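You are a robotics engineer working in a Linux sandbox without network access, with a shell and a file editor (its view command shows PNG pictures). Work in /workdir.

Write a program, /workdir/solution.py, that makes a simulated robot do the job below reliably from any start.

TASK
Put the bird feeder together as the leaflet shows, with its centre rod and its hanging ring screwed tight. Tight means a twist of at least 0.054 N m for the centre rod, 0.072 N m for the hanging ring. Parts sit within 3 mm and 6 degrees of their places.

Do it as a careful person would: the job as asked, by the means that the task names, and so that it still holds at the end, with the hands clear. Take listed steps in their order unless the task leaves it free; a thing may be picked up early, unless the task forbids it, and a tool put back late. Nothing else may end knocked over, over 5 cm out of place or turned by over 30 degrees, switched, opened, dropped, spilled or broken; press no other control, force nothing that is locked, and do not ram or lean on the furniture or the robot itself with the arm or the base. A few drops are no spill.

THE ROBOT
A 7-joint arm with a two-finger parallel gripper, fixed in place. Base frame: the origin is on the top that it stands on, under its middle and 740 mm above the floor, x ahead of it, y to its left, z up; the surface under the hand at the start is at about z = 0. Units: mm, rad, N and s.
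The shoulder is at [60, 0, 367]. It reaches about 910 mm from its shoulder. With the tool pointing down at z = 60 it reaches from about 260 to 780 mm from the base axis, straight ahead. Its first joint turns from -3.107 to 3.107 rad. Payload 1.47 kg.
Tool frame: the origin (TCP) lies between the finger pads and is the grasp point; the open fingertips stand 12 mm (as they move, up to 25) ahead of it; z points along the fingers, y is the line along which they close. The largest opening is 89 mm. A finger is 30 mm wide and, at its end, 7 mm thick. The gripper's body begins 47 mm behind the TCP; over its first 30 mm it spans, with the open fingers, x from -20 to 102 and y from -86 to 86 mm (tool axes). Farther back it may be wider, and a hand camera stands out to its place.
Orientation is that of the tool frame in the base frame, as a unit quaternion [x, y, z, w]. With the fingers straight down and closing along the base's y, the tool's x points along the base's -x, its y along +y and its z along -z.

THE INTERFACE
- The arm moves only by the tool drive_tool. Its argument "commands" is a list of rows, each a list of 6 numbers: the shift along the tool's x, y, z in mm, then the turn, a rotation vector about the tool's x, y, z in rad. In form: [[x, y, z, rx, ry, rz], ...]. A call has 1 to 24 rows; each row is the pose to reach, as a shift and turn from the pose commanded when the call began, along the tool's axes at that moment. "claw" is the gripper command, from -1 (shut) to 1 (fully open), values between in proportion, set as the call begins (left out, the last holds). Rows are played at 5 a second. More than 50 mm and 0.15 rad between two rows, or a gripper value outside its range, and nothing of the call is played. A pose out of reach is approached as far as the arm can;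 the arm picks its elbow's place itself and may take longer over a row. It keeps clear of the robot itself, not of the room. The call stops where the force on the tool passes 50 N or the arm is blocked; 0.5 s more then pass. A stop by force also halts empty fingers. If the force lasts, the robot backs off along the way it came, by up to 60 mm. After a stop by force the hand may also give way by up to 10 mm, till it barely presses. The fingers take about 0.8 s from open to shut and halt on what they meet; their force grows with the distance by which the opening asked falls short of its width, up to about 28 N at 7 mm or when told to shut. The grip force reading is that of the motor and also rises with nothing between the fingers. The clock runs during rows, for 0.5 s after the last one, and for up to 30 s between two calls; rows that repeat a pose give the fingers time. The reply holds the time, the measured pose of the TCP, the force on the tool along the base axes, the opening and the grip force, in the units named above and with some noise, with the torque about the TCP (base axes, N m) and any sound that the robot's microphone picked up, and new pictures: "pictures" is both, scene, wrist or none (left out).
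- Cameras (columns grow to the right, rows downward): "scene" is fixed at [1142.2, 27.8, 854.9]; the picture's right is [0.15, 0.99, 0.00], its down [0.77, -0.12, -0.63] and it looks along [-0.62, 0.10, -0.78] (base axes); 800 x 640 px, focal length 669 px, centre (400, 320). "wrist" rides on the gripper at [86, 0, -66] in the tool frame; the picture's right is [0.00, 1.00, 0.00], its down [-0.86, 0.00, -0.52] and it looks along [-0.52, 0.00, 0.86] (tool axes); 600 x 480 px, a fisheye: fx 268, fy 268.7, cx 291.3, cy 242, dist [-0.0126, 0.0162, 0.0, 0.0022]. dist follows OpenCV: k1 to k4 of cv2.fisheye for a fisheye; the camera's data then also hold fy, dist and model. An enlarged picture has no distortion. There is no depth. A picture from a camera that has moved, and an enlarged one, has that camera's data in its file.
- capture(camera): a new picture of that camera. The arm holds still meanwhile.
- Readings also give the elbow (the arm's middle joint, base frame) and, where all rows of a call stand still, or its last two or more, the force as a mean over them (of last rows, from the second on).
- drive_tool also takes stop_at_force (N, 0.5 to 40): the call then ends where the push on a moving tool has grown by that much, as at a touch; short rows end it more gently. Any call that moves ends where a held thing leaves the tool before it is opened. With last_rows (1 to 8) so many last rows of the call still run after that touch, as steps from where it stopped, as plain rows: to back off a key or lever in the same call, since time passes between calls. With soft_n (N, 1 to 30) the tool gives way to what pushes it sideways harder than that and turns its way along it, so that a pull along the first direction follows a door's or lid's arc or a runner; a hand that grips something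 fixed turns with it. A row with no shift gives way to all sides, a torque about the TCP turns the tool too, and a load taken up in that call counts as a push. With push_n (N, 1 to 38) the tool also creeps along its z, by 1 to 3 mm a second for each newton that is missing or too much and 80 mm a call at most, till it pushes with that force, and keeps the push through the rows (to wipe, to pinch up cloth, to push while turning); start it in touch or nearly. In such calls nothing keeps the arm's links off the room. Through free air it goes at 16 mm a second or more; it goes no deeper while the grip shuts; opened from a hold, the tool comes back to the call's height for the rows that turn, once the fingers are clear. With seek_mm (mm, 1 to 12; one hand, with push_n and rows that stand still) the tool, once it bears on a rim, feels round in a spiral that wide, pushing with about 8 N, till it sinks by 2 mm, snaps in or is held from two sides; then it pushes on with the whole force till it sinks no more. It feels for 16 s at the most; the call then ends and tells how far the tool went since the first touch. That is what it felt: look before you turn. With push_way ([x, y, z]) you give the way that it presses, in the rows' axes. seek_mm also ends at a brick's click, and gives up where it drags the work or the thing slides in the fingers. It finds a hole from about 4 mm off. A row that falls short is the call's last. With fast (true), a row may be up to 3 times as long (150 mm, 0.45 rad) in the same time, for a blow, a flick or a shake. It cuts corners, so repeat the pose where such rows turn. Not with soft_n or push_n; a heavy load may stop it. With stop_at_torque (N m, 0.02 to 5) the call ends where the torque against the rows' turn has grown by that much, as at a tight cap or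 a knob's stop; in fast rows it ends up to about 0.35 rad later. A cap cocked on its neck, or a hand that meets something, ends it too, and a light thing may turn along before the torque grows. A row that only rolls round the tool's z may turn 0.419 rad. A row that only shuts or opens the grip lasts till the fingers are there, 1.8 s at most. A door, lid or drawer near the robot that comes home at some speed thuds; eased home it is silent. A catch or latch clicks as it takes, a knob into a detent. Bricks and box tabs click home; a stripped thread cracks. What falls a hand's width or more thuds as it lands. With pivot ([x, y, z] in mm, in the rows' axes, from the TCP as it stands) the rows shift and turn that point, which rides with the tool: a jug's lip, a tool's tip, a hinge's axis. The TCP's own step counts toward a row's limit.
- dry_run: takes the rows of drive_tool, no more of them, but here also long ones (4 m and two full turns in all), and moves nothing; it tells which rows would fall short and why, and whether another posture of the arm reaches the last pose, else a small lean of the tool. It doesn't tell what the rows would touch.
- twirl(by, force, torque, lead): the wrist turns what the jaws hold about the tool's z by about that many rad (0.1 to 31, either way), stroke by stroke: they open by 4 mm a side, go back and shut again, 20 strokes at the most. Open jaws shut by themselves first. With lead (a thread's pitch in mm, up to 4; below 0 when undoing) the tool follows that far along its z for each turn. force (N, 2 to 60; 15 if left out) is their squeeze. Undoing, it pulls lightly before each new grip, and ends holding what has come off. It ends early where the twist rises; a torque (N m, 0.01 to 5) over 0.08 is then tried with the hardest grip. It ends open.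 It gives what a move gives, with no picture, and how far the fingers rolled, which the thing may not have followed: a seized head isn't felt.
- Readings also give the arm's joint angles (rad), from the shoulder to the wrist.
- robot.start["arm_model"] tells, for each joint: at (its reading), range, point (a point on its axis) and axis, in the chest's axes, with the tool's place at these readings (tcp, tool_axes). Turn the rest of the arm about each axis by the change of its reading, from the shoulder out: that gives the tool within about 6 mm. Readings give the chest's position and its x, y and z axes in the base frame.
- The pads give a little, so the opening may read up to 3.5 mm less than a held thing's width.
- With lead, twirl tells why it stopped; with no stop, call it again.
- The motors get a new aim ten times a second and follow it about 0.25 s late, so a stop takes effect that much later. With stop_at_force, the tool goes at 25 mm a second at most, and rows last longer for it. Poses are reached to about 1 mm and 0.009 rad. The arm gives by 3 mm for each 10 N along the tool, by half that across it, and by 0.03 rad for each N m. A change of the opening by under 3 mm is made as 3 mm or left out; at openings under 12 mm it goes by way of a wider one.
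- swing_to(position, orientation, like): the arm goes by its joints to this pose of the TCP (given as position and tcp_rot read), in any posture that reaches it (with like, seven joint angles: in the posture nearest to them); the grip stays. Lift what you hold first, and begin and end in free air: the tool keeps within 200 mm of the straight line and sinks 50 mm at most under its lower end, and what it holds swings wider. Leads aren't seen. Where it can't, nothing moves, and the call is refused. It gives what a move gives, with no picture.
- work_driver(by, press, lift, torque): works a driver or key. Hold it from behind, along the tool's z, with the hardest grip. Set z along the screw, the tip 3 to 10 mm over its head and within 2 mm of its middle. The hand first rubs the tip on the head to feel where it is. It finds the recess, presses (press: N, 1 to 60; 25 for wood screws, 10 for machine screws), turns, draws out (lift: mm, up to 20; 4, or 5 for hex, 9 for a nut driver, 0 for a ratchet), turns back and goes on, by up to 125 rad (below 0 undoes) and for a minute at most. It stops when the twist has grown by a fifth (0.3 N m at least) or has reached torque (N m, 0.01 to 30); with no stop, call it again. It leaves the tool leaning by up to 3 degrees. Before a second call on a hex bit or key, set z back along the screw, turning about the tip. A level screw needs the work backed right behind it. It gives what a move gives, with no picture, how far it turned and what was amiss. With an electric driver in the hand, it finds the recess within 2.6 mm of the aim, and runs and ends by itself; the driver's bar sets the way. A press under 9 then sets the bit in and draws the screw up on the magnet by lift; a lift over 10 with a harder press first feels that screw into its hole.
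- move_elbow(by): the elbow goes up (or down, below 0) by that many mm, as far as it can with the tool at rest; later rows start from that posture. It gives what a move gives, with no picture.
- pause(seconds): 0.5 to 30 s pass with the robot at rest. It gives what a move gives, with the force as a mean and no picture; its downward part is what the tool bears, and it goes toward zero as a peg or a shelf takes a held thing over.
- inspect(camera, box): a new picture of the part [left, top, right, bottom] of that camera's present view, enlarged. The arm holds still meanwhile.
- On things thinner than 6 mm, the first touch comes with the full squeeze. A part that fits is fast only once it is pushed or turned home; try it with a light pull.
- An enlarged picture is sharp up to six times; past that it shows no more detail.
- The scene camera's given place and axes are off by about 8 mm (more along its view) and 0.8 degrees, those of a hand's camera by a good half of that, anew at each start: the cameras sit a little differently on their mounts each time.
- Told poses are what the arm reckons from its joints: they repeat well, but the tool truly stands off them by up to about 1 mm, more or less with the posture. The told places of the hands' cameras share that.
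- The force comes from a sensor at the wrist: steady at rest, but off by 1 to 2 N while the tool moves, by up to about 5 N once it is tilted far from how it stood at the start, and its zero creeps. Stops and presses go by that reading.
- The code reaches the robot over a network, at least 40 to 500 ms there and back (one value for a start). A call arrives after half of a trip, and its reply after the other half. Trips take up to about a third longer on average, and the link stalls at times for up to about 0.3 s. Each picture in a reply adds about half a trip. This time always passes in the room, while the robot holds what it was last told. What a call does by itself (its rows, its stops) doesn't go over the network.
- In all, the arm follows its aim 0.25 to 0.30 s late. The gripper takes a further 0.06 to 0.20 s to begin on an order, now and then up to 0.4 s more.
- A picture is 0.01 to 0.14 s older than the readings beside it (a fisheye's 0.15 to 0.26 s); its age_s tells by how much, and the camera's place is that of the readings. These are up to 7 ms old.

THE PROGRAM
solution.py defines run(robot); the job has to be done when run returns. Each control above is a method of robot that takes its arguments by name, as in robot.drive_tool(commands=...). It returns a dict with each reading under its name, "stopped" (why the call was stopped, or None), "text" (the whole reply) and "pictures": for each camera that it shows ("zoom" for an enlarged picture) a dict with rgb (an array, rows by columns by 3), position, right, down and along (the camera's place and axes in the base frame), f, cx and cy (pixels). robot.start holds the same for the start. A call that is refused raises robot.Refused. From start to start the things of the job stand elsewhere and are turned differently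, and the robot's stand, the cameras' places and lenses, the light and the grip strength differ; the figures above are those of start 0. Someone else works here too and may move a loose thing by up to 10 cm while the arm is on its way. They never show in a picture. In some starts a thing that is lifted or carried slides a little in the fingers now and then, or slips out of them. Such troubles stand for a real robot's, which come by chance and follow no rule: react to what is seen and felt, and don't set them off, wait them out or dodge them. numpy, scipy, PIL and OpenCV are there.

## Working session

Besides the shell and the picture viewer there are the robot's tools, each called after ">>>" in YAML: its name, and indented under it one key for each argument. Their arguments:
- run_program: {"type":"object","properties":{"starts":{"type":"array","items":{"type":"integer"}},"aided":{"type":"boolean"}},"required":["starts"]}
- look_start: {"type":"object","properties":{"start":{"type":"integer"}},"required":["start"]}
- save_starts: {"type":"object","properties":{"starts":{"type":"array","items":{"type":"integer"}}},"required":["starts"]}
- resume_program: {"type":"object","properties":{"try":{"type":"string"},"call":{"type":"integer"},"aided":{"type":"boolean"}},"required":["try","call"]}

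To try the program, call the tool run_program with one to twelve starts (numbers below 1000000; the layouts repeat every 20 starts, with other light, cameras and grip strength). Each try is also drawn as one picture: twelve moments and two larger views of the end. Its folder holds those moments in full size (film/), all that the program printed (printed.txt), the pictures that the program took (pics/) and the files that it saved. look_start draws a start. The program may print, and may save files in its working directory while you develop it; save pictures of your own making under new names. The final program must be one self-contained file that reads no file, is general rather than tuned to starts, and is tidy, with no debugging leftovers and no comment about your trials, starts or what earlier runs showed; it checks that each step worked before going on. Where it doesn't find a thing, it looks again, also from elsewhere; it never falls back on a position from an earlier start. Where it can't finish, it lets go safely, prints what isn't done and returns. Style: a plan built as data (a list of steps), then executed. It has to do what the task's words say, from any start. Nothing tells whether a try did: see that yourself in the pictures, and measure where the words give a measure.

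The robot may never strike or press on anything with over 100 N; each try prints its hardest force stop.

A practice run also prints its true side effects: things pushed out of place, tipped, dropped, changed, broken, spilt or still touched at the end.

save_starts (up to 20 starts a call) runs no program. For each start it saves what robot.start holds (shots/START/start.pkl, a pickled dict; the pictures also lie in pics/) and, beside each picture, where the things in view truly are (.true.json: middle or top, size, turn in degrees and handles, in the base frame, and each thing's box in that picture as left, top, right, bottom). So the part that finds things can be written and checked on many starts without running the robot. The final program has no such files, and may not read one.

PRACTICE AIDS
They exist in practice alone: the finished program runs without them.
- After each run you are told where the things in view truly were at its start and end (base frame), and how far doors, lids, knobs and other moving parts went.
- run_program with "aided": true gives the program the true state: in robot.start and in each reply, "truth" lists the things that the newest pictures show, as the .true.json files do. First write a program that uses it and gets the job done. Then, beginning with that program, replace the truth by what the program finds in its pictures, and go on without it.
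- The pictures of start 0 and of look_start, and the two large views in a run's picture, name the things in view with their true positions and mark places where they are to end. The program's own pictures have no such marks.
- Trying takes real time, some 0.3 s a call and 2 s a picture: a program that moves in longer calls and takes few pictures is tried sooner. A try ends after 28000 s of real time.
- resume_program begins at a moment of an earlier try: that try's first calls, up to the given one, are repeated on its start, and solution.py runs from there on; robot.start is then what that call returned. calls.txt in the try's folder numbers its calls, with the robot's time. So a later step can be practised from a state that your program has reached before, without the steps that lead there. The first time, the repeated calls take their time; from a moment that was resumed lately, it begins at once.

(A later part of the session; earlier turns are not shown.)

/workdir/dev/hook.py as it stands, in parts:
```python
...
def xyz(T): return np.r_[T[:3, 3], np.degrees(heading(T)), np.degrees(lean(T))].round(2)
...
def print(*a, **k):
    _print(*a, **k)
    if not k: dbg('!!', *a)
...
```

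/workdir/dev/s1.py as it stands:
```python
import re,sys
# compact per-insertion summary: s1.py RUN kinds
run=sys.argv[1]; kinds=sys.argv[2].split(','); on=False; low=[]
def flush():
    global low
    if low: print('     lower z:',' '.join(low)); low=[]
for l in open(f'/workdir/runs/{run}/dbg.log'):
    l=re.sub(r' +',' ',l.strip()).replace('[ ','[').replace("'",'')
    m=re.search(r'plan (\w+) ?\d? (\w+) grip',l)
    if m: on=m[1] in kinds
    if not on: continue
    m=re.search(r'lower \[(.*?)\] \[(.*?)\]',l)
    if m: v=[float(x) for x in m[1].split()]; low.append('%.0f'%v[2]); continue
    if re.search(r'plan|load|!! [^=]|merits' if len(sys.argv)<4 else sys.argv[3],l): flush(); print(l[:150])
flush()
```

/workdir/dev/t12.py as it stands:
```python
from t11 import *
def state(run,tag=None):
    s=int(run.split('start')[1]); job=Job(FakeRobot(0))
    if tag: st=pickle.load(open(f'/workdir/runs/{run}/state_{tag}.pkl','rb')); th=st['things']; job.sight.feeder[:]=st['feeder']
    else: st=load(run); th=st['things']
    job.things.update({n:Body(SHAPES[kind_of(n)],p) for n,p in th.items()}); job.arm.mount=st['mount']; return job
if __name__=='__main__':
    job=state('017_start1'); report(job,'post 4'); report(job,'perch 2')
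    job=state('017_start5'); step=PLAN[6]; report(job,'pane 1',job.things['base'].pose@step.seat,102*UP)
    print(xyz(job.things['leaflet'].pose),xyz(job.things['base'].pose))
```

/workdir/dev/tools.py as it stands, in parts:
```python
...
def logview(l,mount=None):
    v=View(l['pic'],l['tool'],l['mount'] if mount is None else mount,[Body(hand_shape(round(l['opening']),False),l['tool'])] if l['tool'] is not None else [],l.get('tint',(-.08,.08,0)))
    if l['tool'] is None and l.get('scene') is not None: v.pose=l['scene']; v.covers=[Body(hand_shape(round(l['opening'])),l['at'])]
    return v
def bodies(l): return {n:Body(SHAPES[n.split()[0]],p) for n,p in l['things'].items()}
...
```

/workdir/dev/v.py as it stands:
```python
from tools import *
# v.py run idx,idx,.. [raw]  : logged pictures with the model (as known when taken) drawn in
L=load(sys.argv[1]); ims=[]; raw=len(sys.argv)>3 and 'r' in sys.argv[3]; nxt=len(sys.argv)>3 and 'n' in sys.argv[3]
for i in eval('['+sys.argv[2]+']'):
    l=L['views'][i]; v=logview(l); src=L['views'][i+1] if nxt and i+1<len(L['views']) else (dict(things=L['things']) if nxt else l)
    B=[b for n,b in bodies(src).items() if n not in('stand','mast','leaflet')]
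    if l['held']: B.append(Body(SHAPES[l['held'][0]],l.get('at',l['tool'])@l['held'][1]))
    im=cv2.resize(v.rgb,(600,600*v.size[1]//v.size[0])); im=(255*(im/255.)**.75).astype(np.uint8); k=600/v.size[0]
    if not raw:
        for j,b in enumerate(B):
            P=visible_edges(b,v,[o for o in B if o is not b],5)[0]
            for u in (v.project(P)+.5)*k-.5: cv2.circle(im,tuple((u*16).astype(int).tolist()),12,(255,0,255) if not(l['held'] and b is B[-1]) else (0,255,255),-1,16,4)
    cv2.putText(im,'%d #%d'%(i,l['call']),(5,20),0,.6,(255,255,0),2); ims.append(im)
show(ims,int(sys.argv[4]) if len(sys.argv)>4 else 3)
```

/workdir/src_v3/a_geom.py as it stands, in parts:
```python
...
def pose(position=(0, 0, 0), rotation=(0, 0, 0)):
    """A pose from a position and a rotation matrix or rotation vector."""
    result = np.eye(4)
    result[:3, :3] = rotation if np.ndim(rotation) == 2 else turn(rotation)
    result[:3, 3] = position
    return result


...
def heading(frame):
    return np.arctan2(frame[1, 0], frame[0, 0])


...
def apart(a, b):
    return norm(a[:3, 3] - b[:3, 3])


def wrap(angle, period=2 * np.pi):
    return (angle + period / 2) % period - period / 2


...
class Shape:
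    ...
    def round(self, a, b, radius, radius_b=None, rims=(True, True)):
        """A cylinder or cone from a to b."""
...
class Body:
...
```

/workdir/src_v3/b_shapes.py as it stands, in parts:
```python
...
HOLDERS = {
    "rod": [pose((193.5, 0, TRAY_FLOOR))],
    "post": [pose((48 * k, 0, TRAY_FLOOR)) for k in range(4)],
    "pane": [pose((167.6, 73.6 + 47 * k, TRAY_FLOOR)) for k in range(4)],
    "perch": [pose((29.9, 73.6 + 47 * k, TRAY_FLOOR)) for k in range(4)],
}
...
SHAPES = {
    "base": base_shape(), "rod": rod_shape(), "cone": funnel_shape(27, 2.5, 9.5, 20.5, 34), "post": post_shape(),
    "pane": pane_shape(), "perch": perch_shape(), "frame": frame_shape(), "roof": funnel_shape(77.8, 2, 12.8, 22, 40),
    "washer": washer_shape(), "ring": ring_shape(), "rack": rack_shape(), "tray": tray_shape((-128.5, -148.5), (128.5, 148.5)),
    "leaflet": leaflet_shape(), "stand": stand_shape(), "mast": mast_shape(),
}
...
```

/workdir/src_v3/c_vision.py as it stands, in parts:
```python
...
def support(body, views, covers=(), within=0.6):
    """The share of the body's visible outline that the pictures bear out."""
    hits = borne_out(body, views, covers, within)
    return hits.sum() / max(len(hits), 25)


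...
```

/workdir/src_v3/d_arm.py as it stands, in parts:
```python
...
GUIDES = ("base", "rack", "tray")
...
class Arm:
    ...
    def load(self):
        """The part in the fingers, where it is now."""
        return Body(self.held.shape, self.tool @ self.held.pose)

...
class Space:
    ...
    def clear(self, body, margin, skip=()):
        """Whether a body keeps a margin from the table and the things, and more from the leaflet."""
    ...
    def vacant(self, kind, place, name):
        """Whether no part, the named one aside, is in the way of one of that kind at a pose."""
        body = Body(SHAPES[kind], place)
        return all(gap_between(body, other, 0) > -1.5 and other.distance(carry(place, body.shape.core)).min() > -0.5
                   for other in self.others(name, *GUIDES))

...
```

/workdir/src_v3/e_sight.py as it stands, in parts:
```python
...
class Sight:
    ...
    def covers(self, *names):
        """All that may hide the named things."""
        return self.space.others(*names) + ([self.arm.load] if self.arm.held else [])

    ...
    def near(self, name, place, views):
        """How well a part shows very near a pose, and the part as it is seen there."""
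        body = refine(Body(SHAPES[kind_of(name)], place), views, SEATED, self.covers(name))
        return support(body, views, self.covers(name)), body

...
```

View /workdir/pics/m.png

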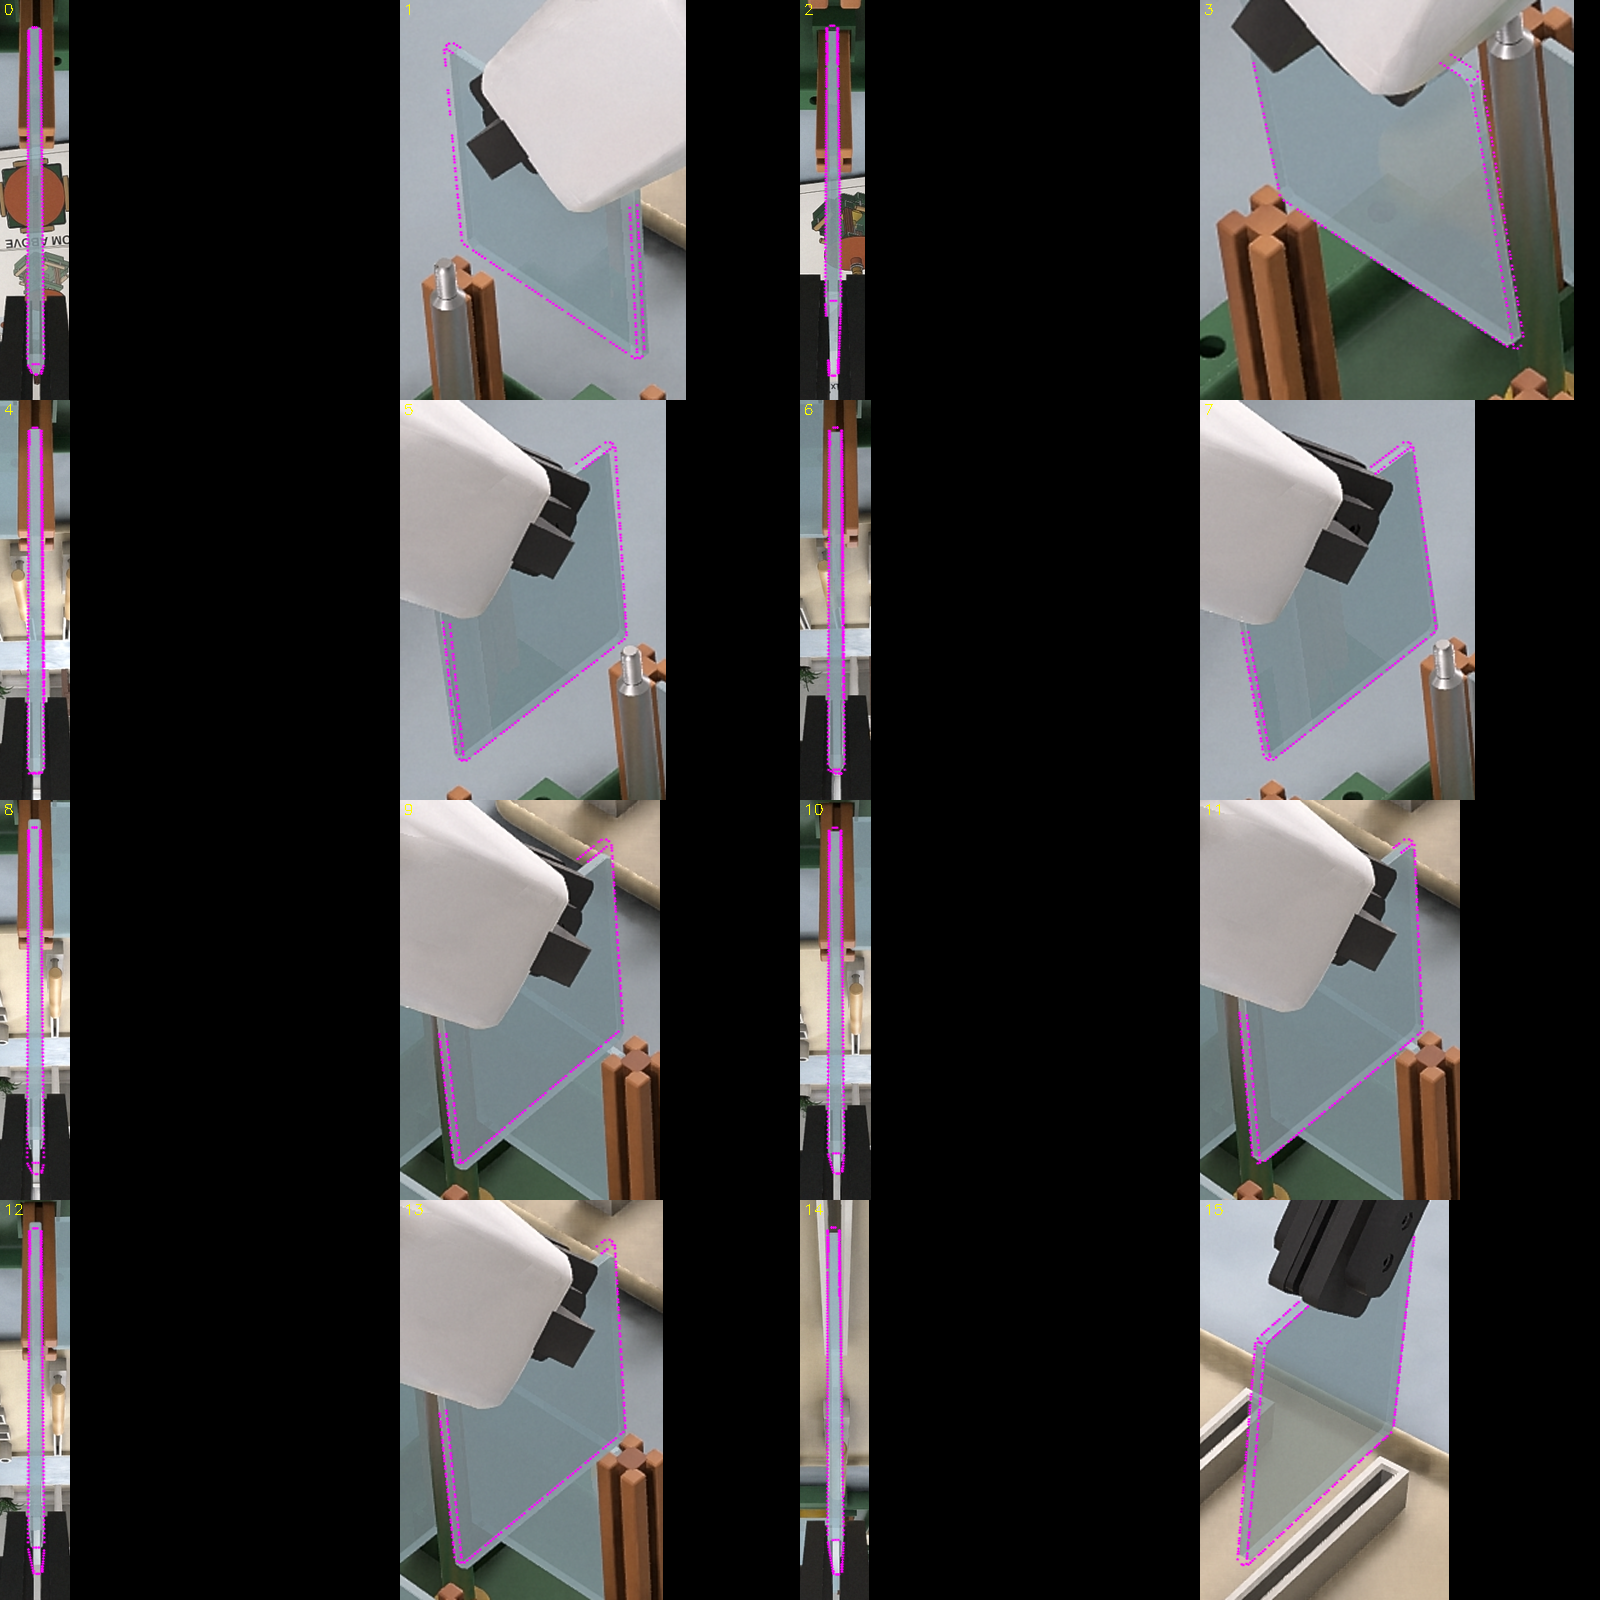

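```bash
cd /workdir; for s in 2 3 5 6 8 9; do echo S$s $(python3 dev/s1.py 020_start$s rod,cone,post,frame,roof,washer,ring 'plan|!! [^=]' | sed -E 's/#[0-9]+ p[0-9]+ plan //; s/\[.*\]//; s/ +lower z:/ z/; s/final grip /g/' | tr '\n' ' '); done; for s in 2 3 5 6 8 9; do echo S$s;  python3 dev/s1.py 020_start$s perch 'plan|load|!! [^=]' | cut -c1-110; done; sed -n 293,302p runs/020_start5/calls.log | cut -c1-330
```

```text
S2 rod 1 g3 z 0 cone g8 z 1 post 1 g0 z -1 post 2 g0 z -0 post 3 g0 z -0 post 4 g1 z -1 frame g11 z -0 roof g4 z 1 washer g2 z 2 ring g10 z -0 #580 p134 !! review #580 p134 !! calls 580 pictures 135 real 2496 s cpu 280 s
S3 rod 1 g0 z -1 cone g8 z 0 post 1 g0 z -1 post 2 g0 z -0 post 3 g0 z -1 post 4 g0 z -1 frame g49 z 1 roof g0 z 0 washer g1 z 2 ring g0 z 1 #793 p157 !! review #793 p157 !! calls 793 pictures 158 real 3374 s cpu 359 s
S5 rod 1 g3 z 0 cone g8 #110 p20 !! cone: the fingers did not close on the part cone g8 #113 p21 !! cone: the part is not where it was seen cone g8 z 0 post 1 g0 z -1 post 2 g0 z -1 post 3 g0 z -1 post 4 g1 z -1 frame g57 z 0 roof g6 z 1 washer g4 z 1 ring g63 z 3 0 #869 p194 !! review #869 p194 !! calls 869 pictures 195 real 4163 s cpu 526 s
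S6 rod 1 g0 z -0 cone g8 z 0 post 1 g0 z 0 post 2 g0 z -1 post 3 g0 z -1 post 4 g0 z -0 frame g27 z 2 roof g0 #446 p109 replan (True, base) z 1 washer g3 z 0 ring g1 z 0 #575 p133 !! review #575 p133 !! calls 575 pictures 134 real 2507 s cpu 347 s
S8 rod 1 g0 z -1 cone g8 z 151 151 0 post 1 g0 z 0 post 2 g0 z -1 post 3 g0 z -1 post 4 g0 z -1 frame g51 #525 p131 !! frame: the fingers met something on their way frame g18 z 0 roof g0 z 0 washer g3 z -0 ring g1 z -1 #690 p162 !! review #690 p162 !! calls 690 pictures 163 real 2542 s cpu 347 s
S9 rod 1 g3 z -0 cone g8 z 0 post 1 g0 z 0 post 2 g0 z -0 post 3 g0 z 0 post 4 g1 z -1 frame g57 z -0 roof g6 z 0 washer g4 z 2 ring g63 z -2 #595 p137 !! review #595 p137 !! calls 595 pictures 138 real 2361 s cpu 281 s
S2
#329 p76 plan perch 1 final grip 4 [604.54 -304.69 55.9 -0.51]
#344 p80 load 0.83 [0.19 -0.6 -0.05] [-0.3 0.46 0.49] [0.78/162, 0.96/54]
     lower z: 1
#351 p82 plan perch 2 final grip 5 [604.84 -270.89 55.21 -0.51]
#364 p86 load 0.92 [-0.07 1.68 -0.18] [-1. 0.32 -0.14] [0.93/168, 0.91/117]
     lower z: 0
#371 p88 plan perch 3 final grip 20 [603.98 -208.62 56.08 -7.21]
#384 p92 load 0.96 [-0.09 0.29 -0.1 ] [0.39 0.43 0.09] [0.95/160, 0.96/111]
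     lower z: 0
#391 p94 plan perch 4 final grip 3 [605.7 -175.27 55.9 -0.51]
#404 p98 load 0.75 [-0.3 -0.01 -0.01] [0.2 0.34 0.45] [0.76/162, 0.40/15]
     lower z: 1
S3
#497 p96 plan perch 1 final grip 4 [432.06 298.94 55.9 -44.84]
#512 p100 load 0.86 [0.04 -0.17 0.19] [1.1 0.06 0.17] [0.78/163, 0.98/122]
     lower z: 14 14 14 14 14 14 14 14 14 14 14 14 14 14 14
#542 p100 !! perch 1: the part does not go in
#548 p103 load 0.90 [-0.16 -0.26 -0.08] [8.92 -0.07 0.04] [0.85/168, 0.98/108]
#548 p103 replan (True, base)
#553 p106 load 0.92 [-0.14 0.22 0.04] [-0.13 -0.03 0.03] [0.88/172, 0.98/126]
     lower z: 0
#560 p108 plan perch 2 final grip 3 [398.92 265.61 55.9 135.16]
#574 p112 load 0.89 [0.23 -0.8 -0.07] [0.56 -0.49 0.84] [0.86/159, 0.98/47]
     lower z: 1
#581 p114 plan perch 3 final grip 19 [368.24 232.74 56.08 141.86]
#596 p118 load 0.94 [0.1 -0.4 0.1] [0.16 -0.15 -0.03] [0.92/158, 0.96/124]
     lower z: 13 0
#605 p120 plan perch 4 final grip 4 [332.64 198.96 55.9 -44.84]
#621 p124 load 0.91 [0.03 -0.75 0.32] [0.07 -0. 0.85] [0.94/136, 0.84/56]
     lower z: 1
S5
#509 p106 plan perch 1 final grip 4 [639.84 216.13 55.9 45.15]
#523 p110 load 0.93 [0.31 -0.36 -0.34] [-4.94 -0.01 0.28] [0.93/133, 0.94/96]
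#523 p110 replan (False, base)
#528 p113 load 0.93 [-0.06 0.04 0.02] [-0.14 0.08 0.11] [0.94/136, 0.92/75]
     lower z: -0
#535 p115 plan perch 2 final grip 3 [614.73 241.12 55.9 45.15]
#549 p119 load 0.86 [1.6 5.19 -0.11] [-10.71 0.56 -4.57] [0.86/167, 0.20/7]
#549 p119 replan (True, base)
#554 p122 load 0.84 [-0.04 -1.48 -0.28] [1.6 -0.63 2.37] [0.83/150, 0.87/47]
     lower z: -0
#561 p124 plan perch 3 final grip 17 [580.64 273.02 56.82 50.39]
#574 p128 load 0.98 [1.65 -1.02 -0.11] [-5.09 1.53 0.16] [0.98/166, 0.99/109]
#574 p128 replan (True, base)
#579 p131 load 0.93 [0.32 -0.47 -0.13] [-0.05 -0.3 -0.12] [0.92/150, 0.94/113]
     lower z: 0
#596 p136 plan perch 4 None grip 53 [577.58 462.39 26.47 -34.38]
#609 p139 load 0.98 [-0.65 0.96 -0.43] [-0.54 -0.37 -0.5 ] [0.99/180, 0.12/4]
     lower z: -1
#632 p145 plan perch 4 base grip 36 [531.48 -57.53 28.58 89.23]
#646 p149 load 0.75 [0.31 -0.56 0.18] [-6.4 -5.36 -2.52] [0.86/162, 0.51/78]
#646 p149 replan (False, None)
#651 p151 load 0.90 [-2.32 1.44 0.09] [-1.32 -0.8 -1.61] [0.91/169, 0.88/98]
     lower z: 1
#674 p157 plan perch 4 base grip 36 [531. -53.67 29.01 92.14]
#688 p161 load 0.82 [-0.17 0.24 0.17] [0.1 0.18 -0.69] [0.89/174, 0.63/60]
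     lower z: 5 5 0
S6
#315 p75 plan perch 1 final grip 4 [416.55 222.78 55.9 -49.63]
#330 p79 load 0.92 [0.07 -0.43 -0.28] [0.37 -0.04 0.03] [0.90/145, 0.95/116]
     lower z: 13 13 13 0
#343 p81 plan perch 2 final grip 3 [380.74 192.34 55.9 130.37]
#357 p85 load 0.95 [0.18 -0.73 -0.44] [1. -0.16 0.77] [0.93/137, 0.98/62]
     lower z: 0
#364 p87 plan perch 3 final grip 19 [347.42 162.15 56.08 137.07]
#379 p91 load 0.93 [0.07 -0.44 -0.29] [0.93 -0.11 0.09] [0.91/154, 0.95/102]
     lower z: 0
#386 p93 plan perch 4 final grip 4 [309.13 131.45 55.9 -49.63]
#400 p97 load 0.85 [0.03 -0.55 -0.13] [0.02 0.45 0.67] [0.85/155, 0.20/5]
     lower z: 1
S8
#308 p73 plan perch 1 final grip 6 [433.96 229.01 55.21 -44.83]
#323 p77 load 0.91 [0.05 -0.15 -0.08] [-0.36 -0.21 -0.15] [0.87/171, 0.96/129]
     lower z: 0
#339 p82 plan perch 2 None grip 37 [209.79 128.55 29.17 40.9 ]
#352 p85 load 0.92 [-0.06 -0.02 0.08] [0.37 0.22 -0.14] [0.96/133, 0.89/168]
     lower z: -0
#375 p91 !! perch 2: no grip is in reach
#375 p91 plan perch 2 final grip 3 [333.41 127.85 55.9 135.17]
#390 p95 load 0.86 [0.39 2.16 -0.21] [-6.28 -0.57 0.78] [0.80/160, 0.98/79]
#390 p95 replan (True, base)
#395 p98 load 0.94 [0.24 -0.73 -0.12] [0.45 -0.25 0.41] [0.92/150, 0.99/54]
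     lower z: 1
#413 p103 plan perch 3 rack grip 36 [383.47 310.84 32.49 135.13]
#428 p107 load 0.93 [-0.19 -0.41 0.16] [0.24 -0.2 -1.82] [0.92/166, 0.96/95]
     lower z: 0
#435 p109 plan perch 3 final grip 19 [434.92 227.97 56.55 142.5 ]
#450 p113 load 0.88 [1.65 -0.76 0. ] [-4.67 1.13 0.24] [0.85/168, 0.94/109]
#450 p113 replan (False, rack)
#457 p116 load 0.89 [0.19 0.87 -0.1 ] [1.42 -0.57 -0.55] [0.88/161, 0.89/79]
     lower z: 0
#464 p118 plan perch 3 final grip 19 [434.64 228.14 56.36 142.58]
#478 p122 load 0.91 [-0.02 -0.38 -0.1 ] [0.71 -0.39 0.1 ] [0.86/159, 0.97/115]
     lower z: 13 13 0
#489 p124 plan perch 4 final grip 4 [366.07 161.31 55.9 -44.82]
#504 p128 load 0.92 [0.1 -0.18 0.19] [-0.43 0.56 1.01] [0.91/153, 0.93/54]
     lower z: 13 14 15 0
S9
#332 p79 plan perch 1 final grip 4 [643.79 211.16 55.9 45.11]
#346 p83 load 0.86 [0.23 -0.28 0.14] [0.78 -0.14 -0.46] [0.77/160, 0.99/101]
     lower z: 1
#353 p85 plan perch 2 final grip 3 [618.69 236.16 55.9 45.11]
#367 p89 load 0.79 [0.33 -0.29 0.16] [0.03 0.13 -0.39] [0.75/156, 0.89/66]
     lower z: 0
#374 p91 plan perch 3 final grip 17 [584.64 268.09 56.82 50.34]
#387 p95 load 0.92 [0.02 -1.36 0.03] [0.86 -0.45 0.87] [0.92/155, 0.94/62]
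     lower z: 14 1
#396 p97 plan perch 4 final grip 4 [543.9 310.67 55.9 45.11]
#410 p101 load 0.85 [0.26 -0.49 0.14] [0.06 -0.32 -0.23] [0.77/157, 0.95/113]
     lower z: 0
293 swing_to {'position': [654.7609264751077, 349.13467390310564, 153.06071074290867]} 0  -> 711.9 [654.5, 349.6, 153.0] f [-0.2, 0.0, -0.5] m [0.04, -0.07, -0.01] gap 12.8 q [ 0.47  0.75  0.06  1.59  0.11  0.47 -0.37] [] 5.6s
294 drive_tool {} 1 [0. 0. 0. 0. 0. 0.] -> 713.1 [654.4, 349.5, 152.8] f [-0.4, -0.1, -0.7] m [0.05, -0.1, -0.02] gap 12.8 q [ 0.47  0.75  0.06  1.59  0.12  0.47 -0.37] ['mean force: [-0.37, -0.08, -0.72]'] 0.8s
295 inspect {'camera': 'wrist', 'box': [211, 147, 368, 304]} pic 72
296 drive_tool {} 1 [-0.09  0.25 21.89  0.    0.   -0.01] -> 715.2 [660.3, 353.3, 132.4] f [0.0, 0.0, -1.3] m [0.04, -0.03, -0.02] gap 12.8 q [ 0.46  0.81  0.07  1.56  0.12  0.44 -0.39] [] 1.2s
297 drive_tool {'stop_at_force': 7} 12 [ 0.06 -0.12 40.03 -0.   -0.   -0.  ] -> 718.6 [670.1, 363.8, 95.1] f [0.2, -0.1, -0.6] m [0.04, -0.01, 0.01] gap 12.8 q [ 0.47  0.93  0.07  1.46  0.11  0.42 -0.38] [] 2.5s
298 drive_tool {'claw': -1.0} 2 [0. 0. 0. 0. 0. 0.] -> 720.3 [670.0, 363.8, 95.1] f [0.2, -0.1, -0.5] m [0.05, 0.0, 0.01] gap 2.8 q [ 0.47  0.93  0.07  1.46  0.11  0.42 -0.38] ['mean force: [0.19, -0.08, -0.57]'] 2.4s
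299 drive_tool {'stop_at_force': 14} 7 [  8.67   0.28 -23.67  -0.    -0.     0.  ] -> 722.5 [670.1, 363.8, 120.3] f [0.1, -0.6, -0.9] m [0.12, -0.03, 0.02] gap 0.0 q [ 0.47  0.88  0.07  1.47  0.1   0.46 -0.38] ['stopped in row 7: the held thing left the tool; the commanded pose is now the measured one'] 3.2s
300 swing_to {'position': [675.9000107525792, 346.0094883826117, 295.2589161702689]} 0  -> 724.8 [675.4, 346.3, 295.2] f [-0.3, -0.3, -0.1] m [0.05, -0.05, -0.03] gap 0.0 q [ 0.31  0.71  0.12  1.23  0.44  1.03 -1.35] [] 2.6s
301 drive_tool {} 1 [0. 0. 0. 0. 0. 0.] -> 726.0 [675.6, 346.1, 295.1] f [-0.3, -0.4, -0.1] m [0.07, -0.05, -0.03] gap 0.0 q [ 0.31  0.72  0.12  1.23  0.44  1.03 -1.35] ['mean force: [-0.26, -0.3, -0.11]'] 1.1s
302 inspect {'camera': 'wrist', 'box': [155, 104, 427, 376]} pic 73
```

```bash
cd /workdir; grep -E "^#(29[0-9]|30[0-9]|31[0-9]|32[0-4]) " runs/020_start5/dbg.log | cut -c1-130; sed -n 303,320p runs/020_start5/calls.log | grep -v inspect | sed -E 's/\{[^}]*\}//; s/ m \[[^]]*\]//; s/ q \[[^]]*\]//' | cut -c1-170; cd dev; python3 v.py 020_start5 "72,73,74,75,77,79" x 3
```

```text
#292 p71 follow base 0.93 [ 0.01 -0.05  0.26  0.08]
#292 p71 above pane 2 1.00 [ 1.01 -1.11 -0.43] 1.00 2.2
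#292 p71 !! == pane 2 call 292 real 1083
#292 p71 plan pane 3 final grip 6 [669.79 364.09  94.8   44.87]
#295 p72 confirm pane 3 0.89 [-0.21  0.01  0.01  0.66]
#298 p72 gap 2.8 [ 0.2 -0.1 -0.5]
#299 p72 !! pane 3: the part slipped out of the fingers
#305 p74 follow rack 0.72 [-0.18 -0.43  0.75  0.04]
#305 p74 above pane 3 0.00 [0. 0. 0.] 0.00 2.0
#305 p74 spot pane 3 0.52 [571.12 383.42  11.76  44.7   10.66]
#314 p77 study pane 3 0.16 [570.21 383.4    0.    44.04   0.  ] [570.21 383.4   40.  ]
#314 p77 study pane 3 0.55 [ 568.42  379.82    6.54 -135.07   23.77] [556.96 391.17  43.14]
#314 p77 study pane 3 0.18 [568.95 391.92   0.    62.74   0.  ] [568.95 391.92  40.  ]
#314 p77 study pane 3 0.31 [562.52 381.3   19.85  28.51   9.  ] [568.66 380.04  59.35]
#314 p77 study pane 3 0.16 [ 570.23  383.37    0.   -136.01    0.  ] [570.23 383.37  40.  ]
#314 p77 study pane 3 0.16 [570.17 383.39   0.    44.07   0.  ] [570.17 383.39  40.  ]
#314 p77 study pane 3 0.17 [570.2  383.39   0.    44.01   0.  ] [570.2  383.39  40.  ]
#314 p77 !! pane 3: the part is not where it was seen
#320 p79 follow rack 0.73 [-0.45  0.04  0.85 -0.08]
#320 p79 above pane 3 0.00 [0. 0. 0.] 0.00 2.0
#320 p79 spot pane 3 0.76 [673.32 376.83   4.    45.19   0.  ]
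#320 p79 plan pane 3 final grip 6 [664.7  368.16  94.8   45.19]
#324 p80 confirm pane 3 0.98 [ 0.19  0.07 -0.03 -0.27]
303 swing_to  0  -> 731.6 [692.8, 264.5, 274.9] f [0.0, -0.1, -0.2] gap 0.0 [] 5.0s
304 drive_tool  1 [0. 0. 0. 0. 0. 0.] -> 732.8 [692.7, 264.4, 274.6] f [0.0, -0.1, -0.4] gap 0.0 ['mean force: [-0.15, -0.03, -0.4]'] 1.1s
306 drive_tool  6 [-100.24   85.03   97.59   -0.      0.     -0.59] -> 765.7 [596.8, 354.5, 176.2] f [0.2, -0.2, -0.2] gap 0.0 [] 30.2s
307 drive_tool  1 [0. 0. 0. 0. 0. 0.] -> 766.9 [597.0, 354.5, 176.4] f [0.2, -0.2, -0.2] gap 0.0 ['mean force: [0.17, -0.16, -0.18]'] 1.6s
309 swing_to  0  -> 770.3 [600.0, 397.4, 176.4] f [0.2, -0.5, -0.8] gap 0.0 [] 3.5s
310 drive_tool  1 [0. 0. 0. 0. 0. 0.] -> 771.5 [600.3, 397.5, 176.9] f [0.2, -0.2, -0.5] gap 0.0 ['mean force: [0.13, -0.28, -0.45]'] 1.3s
312 swing_to  0  -> 774.9 [557.9, 403.4, 177.1] f [0.2, -0.2, -0.4] gap 0.0 [] 3.3s
313 drive_tool  1 [0. 0. 0. 0. 0. 0.] -> 776.1 [557.9, 403.1, 176.9] f [0.4, -0.2, -0.4] gap 0.0 ['mean force: [0.31, -0.23, -0.42]'] 1.3s
315 drive_tool  6 [   6.92   20.08 -116.34   -0.06    0.24    0.5 ] -> 808.9 [571.1, 420.4, 293.3] f [-0.5, -0.3, -0.6] gap 0.0 [] 30.7s
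316 drive_tool  1 [0. 0. 0. 0. 0. 0.] -> 810.1 [571.1, 420.3, 293.0] f [-0.5, -0.2, -0.6] gap 0.0 ['mean force: [-0.5, -0.28, -0.58]'] 1.5s
318 swing_to  0  -> 814.4 [616.0, 364.2, 293.2] f [0.1, 0.1, -0.4] gap 0.0 [] 4.0s
319 drive_tool  1 [0. 0. 0. 0. 0. 0.] -> 815.6 [616.0, 364.1, 293.2] f [0.2, 0.0, -0.3] gap 0.0 ['mean force: [0.1, 0.03, -0.31]'] 1.2s
```

View /workdir/pics/m.png

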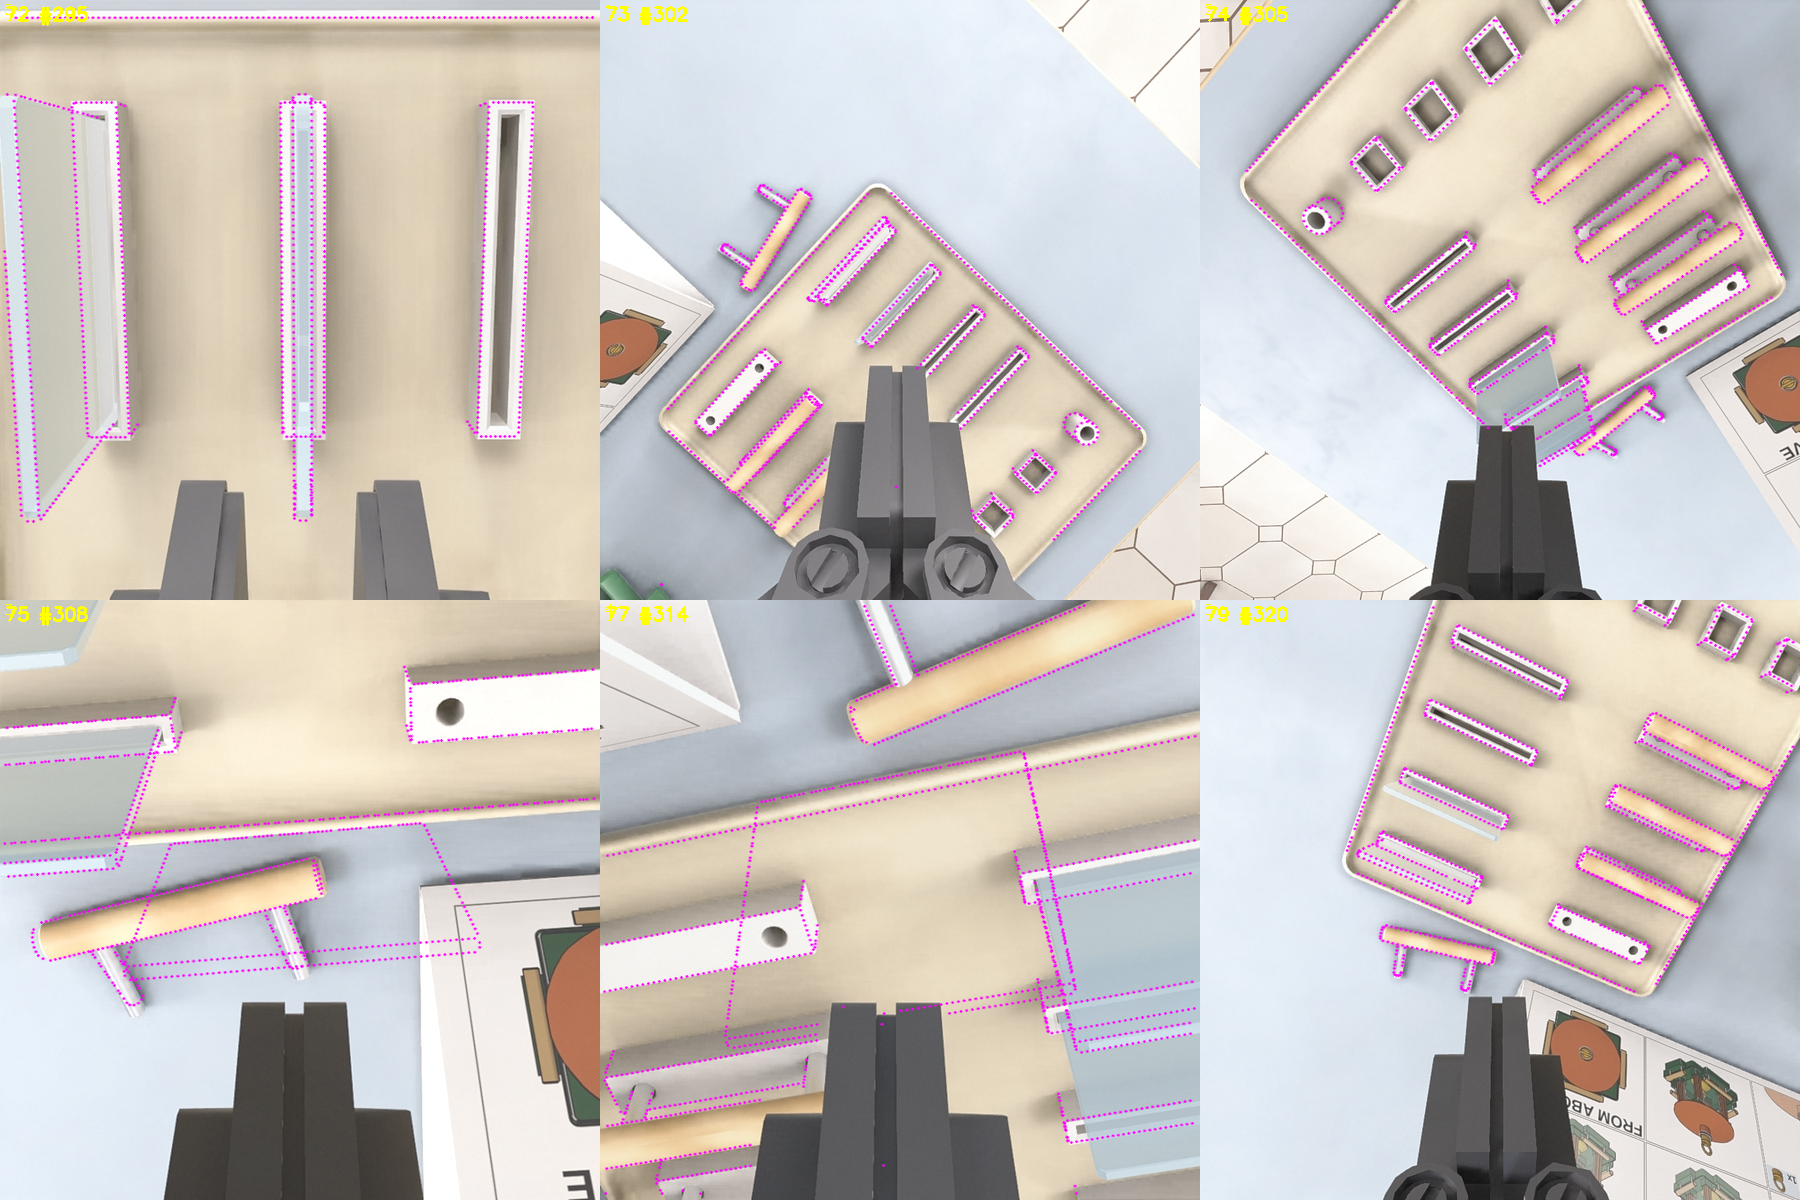

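```bash
cd /workdir/dev; python3 - <<'E'
from t12 import *
for s in (2,3,5,6,8,9):
  L=load('020_start%d'%s); last={}; out=[]
  for i,l in enumerate(L['views']):
    if i<10: continue
    for g in GUIDES:
        p=l['things'][g]
        if g in last and (apart(p,last[g])>2 or abs(wrap(heading(p)-heading(last[g])))>.025): out.append('p%d #%d %s %s'%(i,l['call'],g,(xyz(p)-xyz(last[g]))[[0,1,3]].round(0)))
        last[g]=p
  print(s,out)
L=load('020_start5')
for i in (72,74,79,80): print(i,xyz(L['views'][i]['things']['rack']),[xyz(p)[:2] for n,p in L['views'][i]['things'].items() if n in('pane 3','pane 4')])
job,V=state('020_start5'),[logview(L['views'][i]) for i in (73,74)]; job.things.clear(); job.things.update(bodies(L['views'][75])); job.things.pop('pane 3')
for h in HOLDERS['pane']: p=job.things['rack'].pose@h; print(job.space.vacant('pane',p,'pane 3'), job.sight.near('pane 3',p,V)[0], [support(Body(SHAPES['pane'],p),[v],job.sight.covers('pane 3')) for v in V])
E
```

```text
2 ['p128 #514 base [-1.  2. -1.]', 'p130 #570 base [ 2. -1.  2.]']
3 ['p73 #317 base [-2.  2.  0.]', 'p88 #467 rack [-1.  2.  0.]']
5 ['p86 #375 base [-3. -0.  2.]', 'p89 #416 base [-3.  0.  2.]', 'p92 #458 rack [-2.  4.  0.]']
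6 []
8 ['p20 #107 base [-1. -3. -3.]']
9 []
72 [677.91 135.7    0.    44.87   0.  ] [array([678.45, 372.72]), array([645.29, 406.03])]
74 [677.91 135.7    0.    44.87   0.  ] [array([645.29, 406.03])]
79 [677.73 135.27   0.    44.91   0.  ] [array([644.93, 405.58])]
80 [677.28 135.31   0.    44.83   0.  ] [array([644.83, 405.66]), array([673.32, 376.83])]
True 0.052488465 [np.float32(0.031475913), np.float32(0.06863721)]
True 0.19621508 [np.float32(0.0), np.float32(0.0766643)]
True 0.45986778 [np.float32(0.2185501), np.float32(0.20801824)]
False 0.81964946 [np.float32(0.79804415), np.float32(0.5639839)]
```

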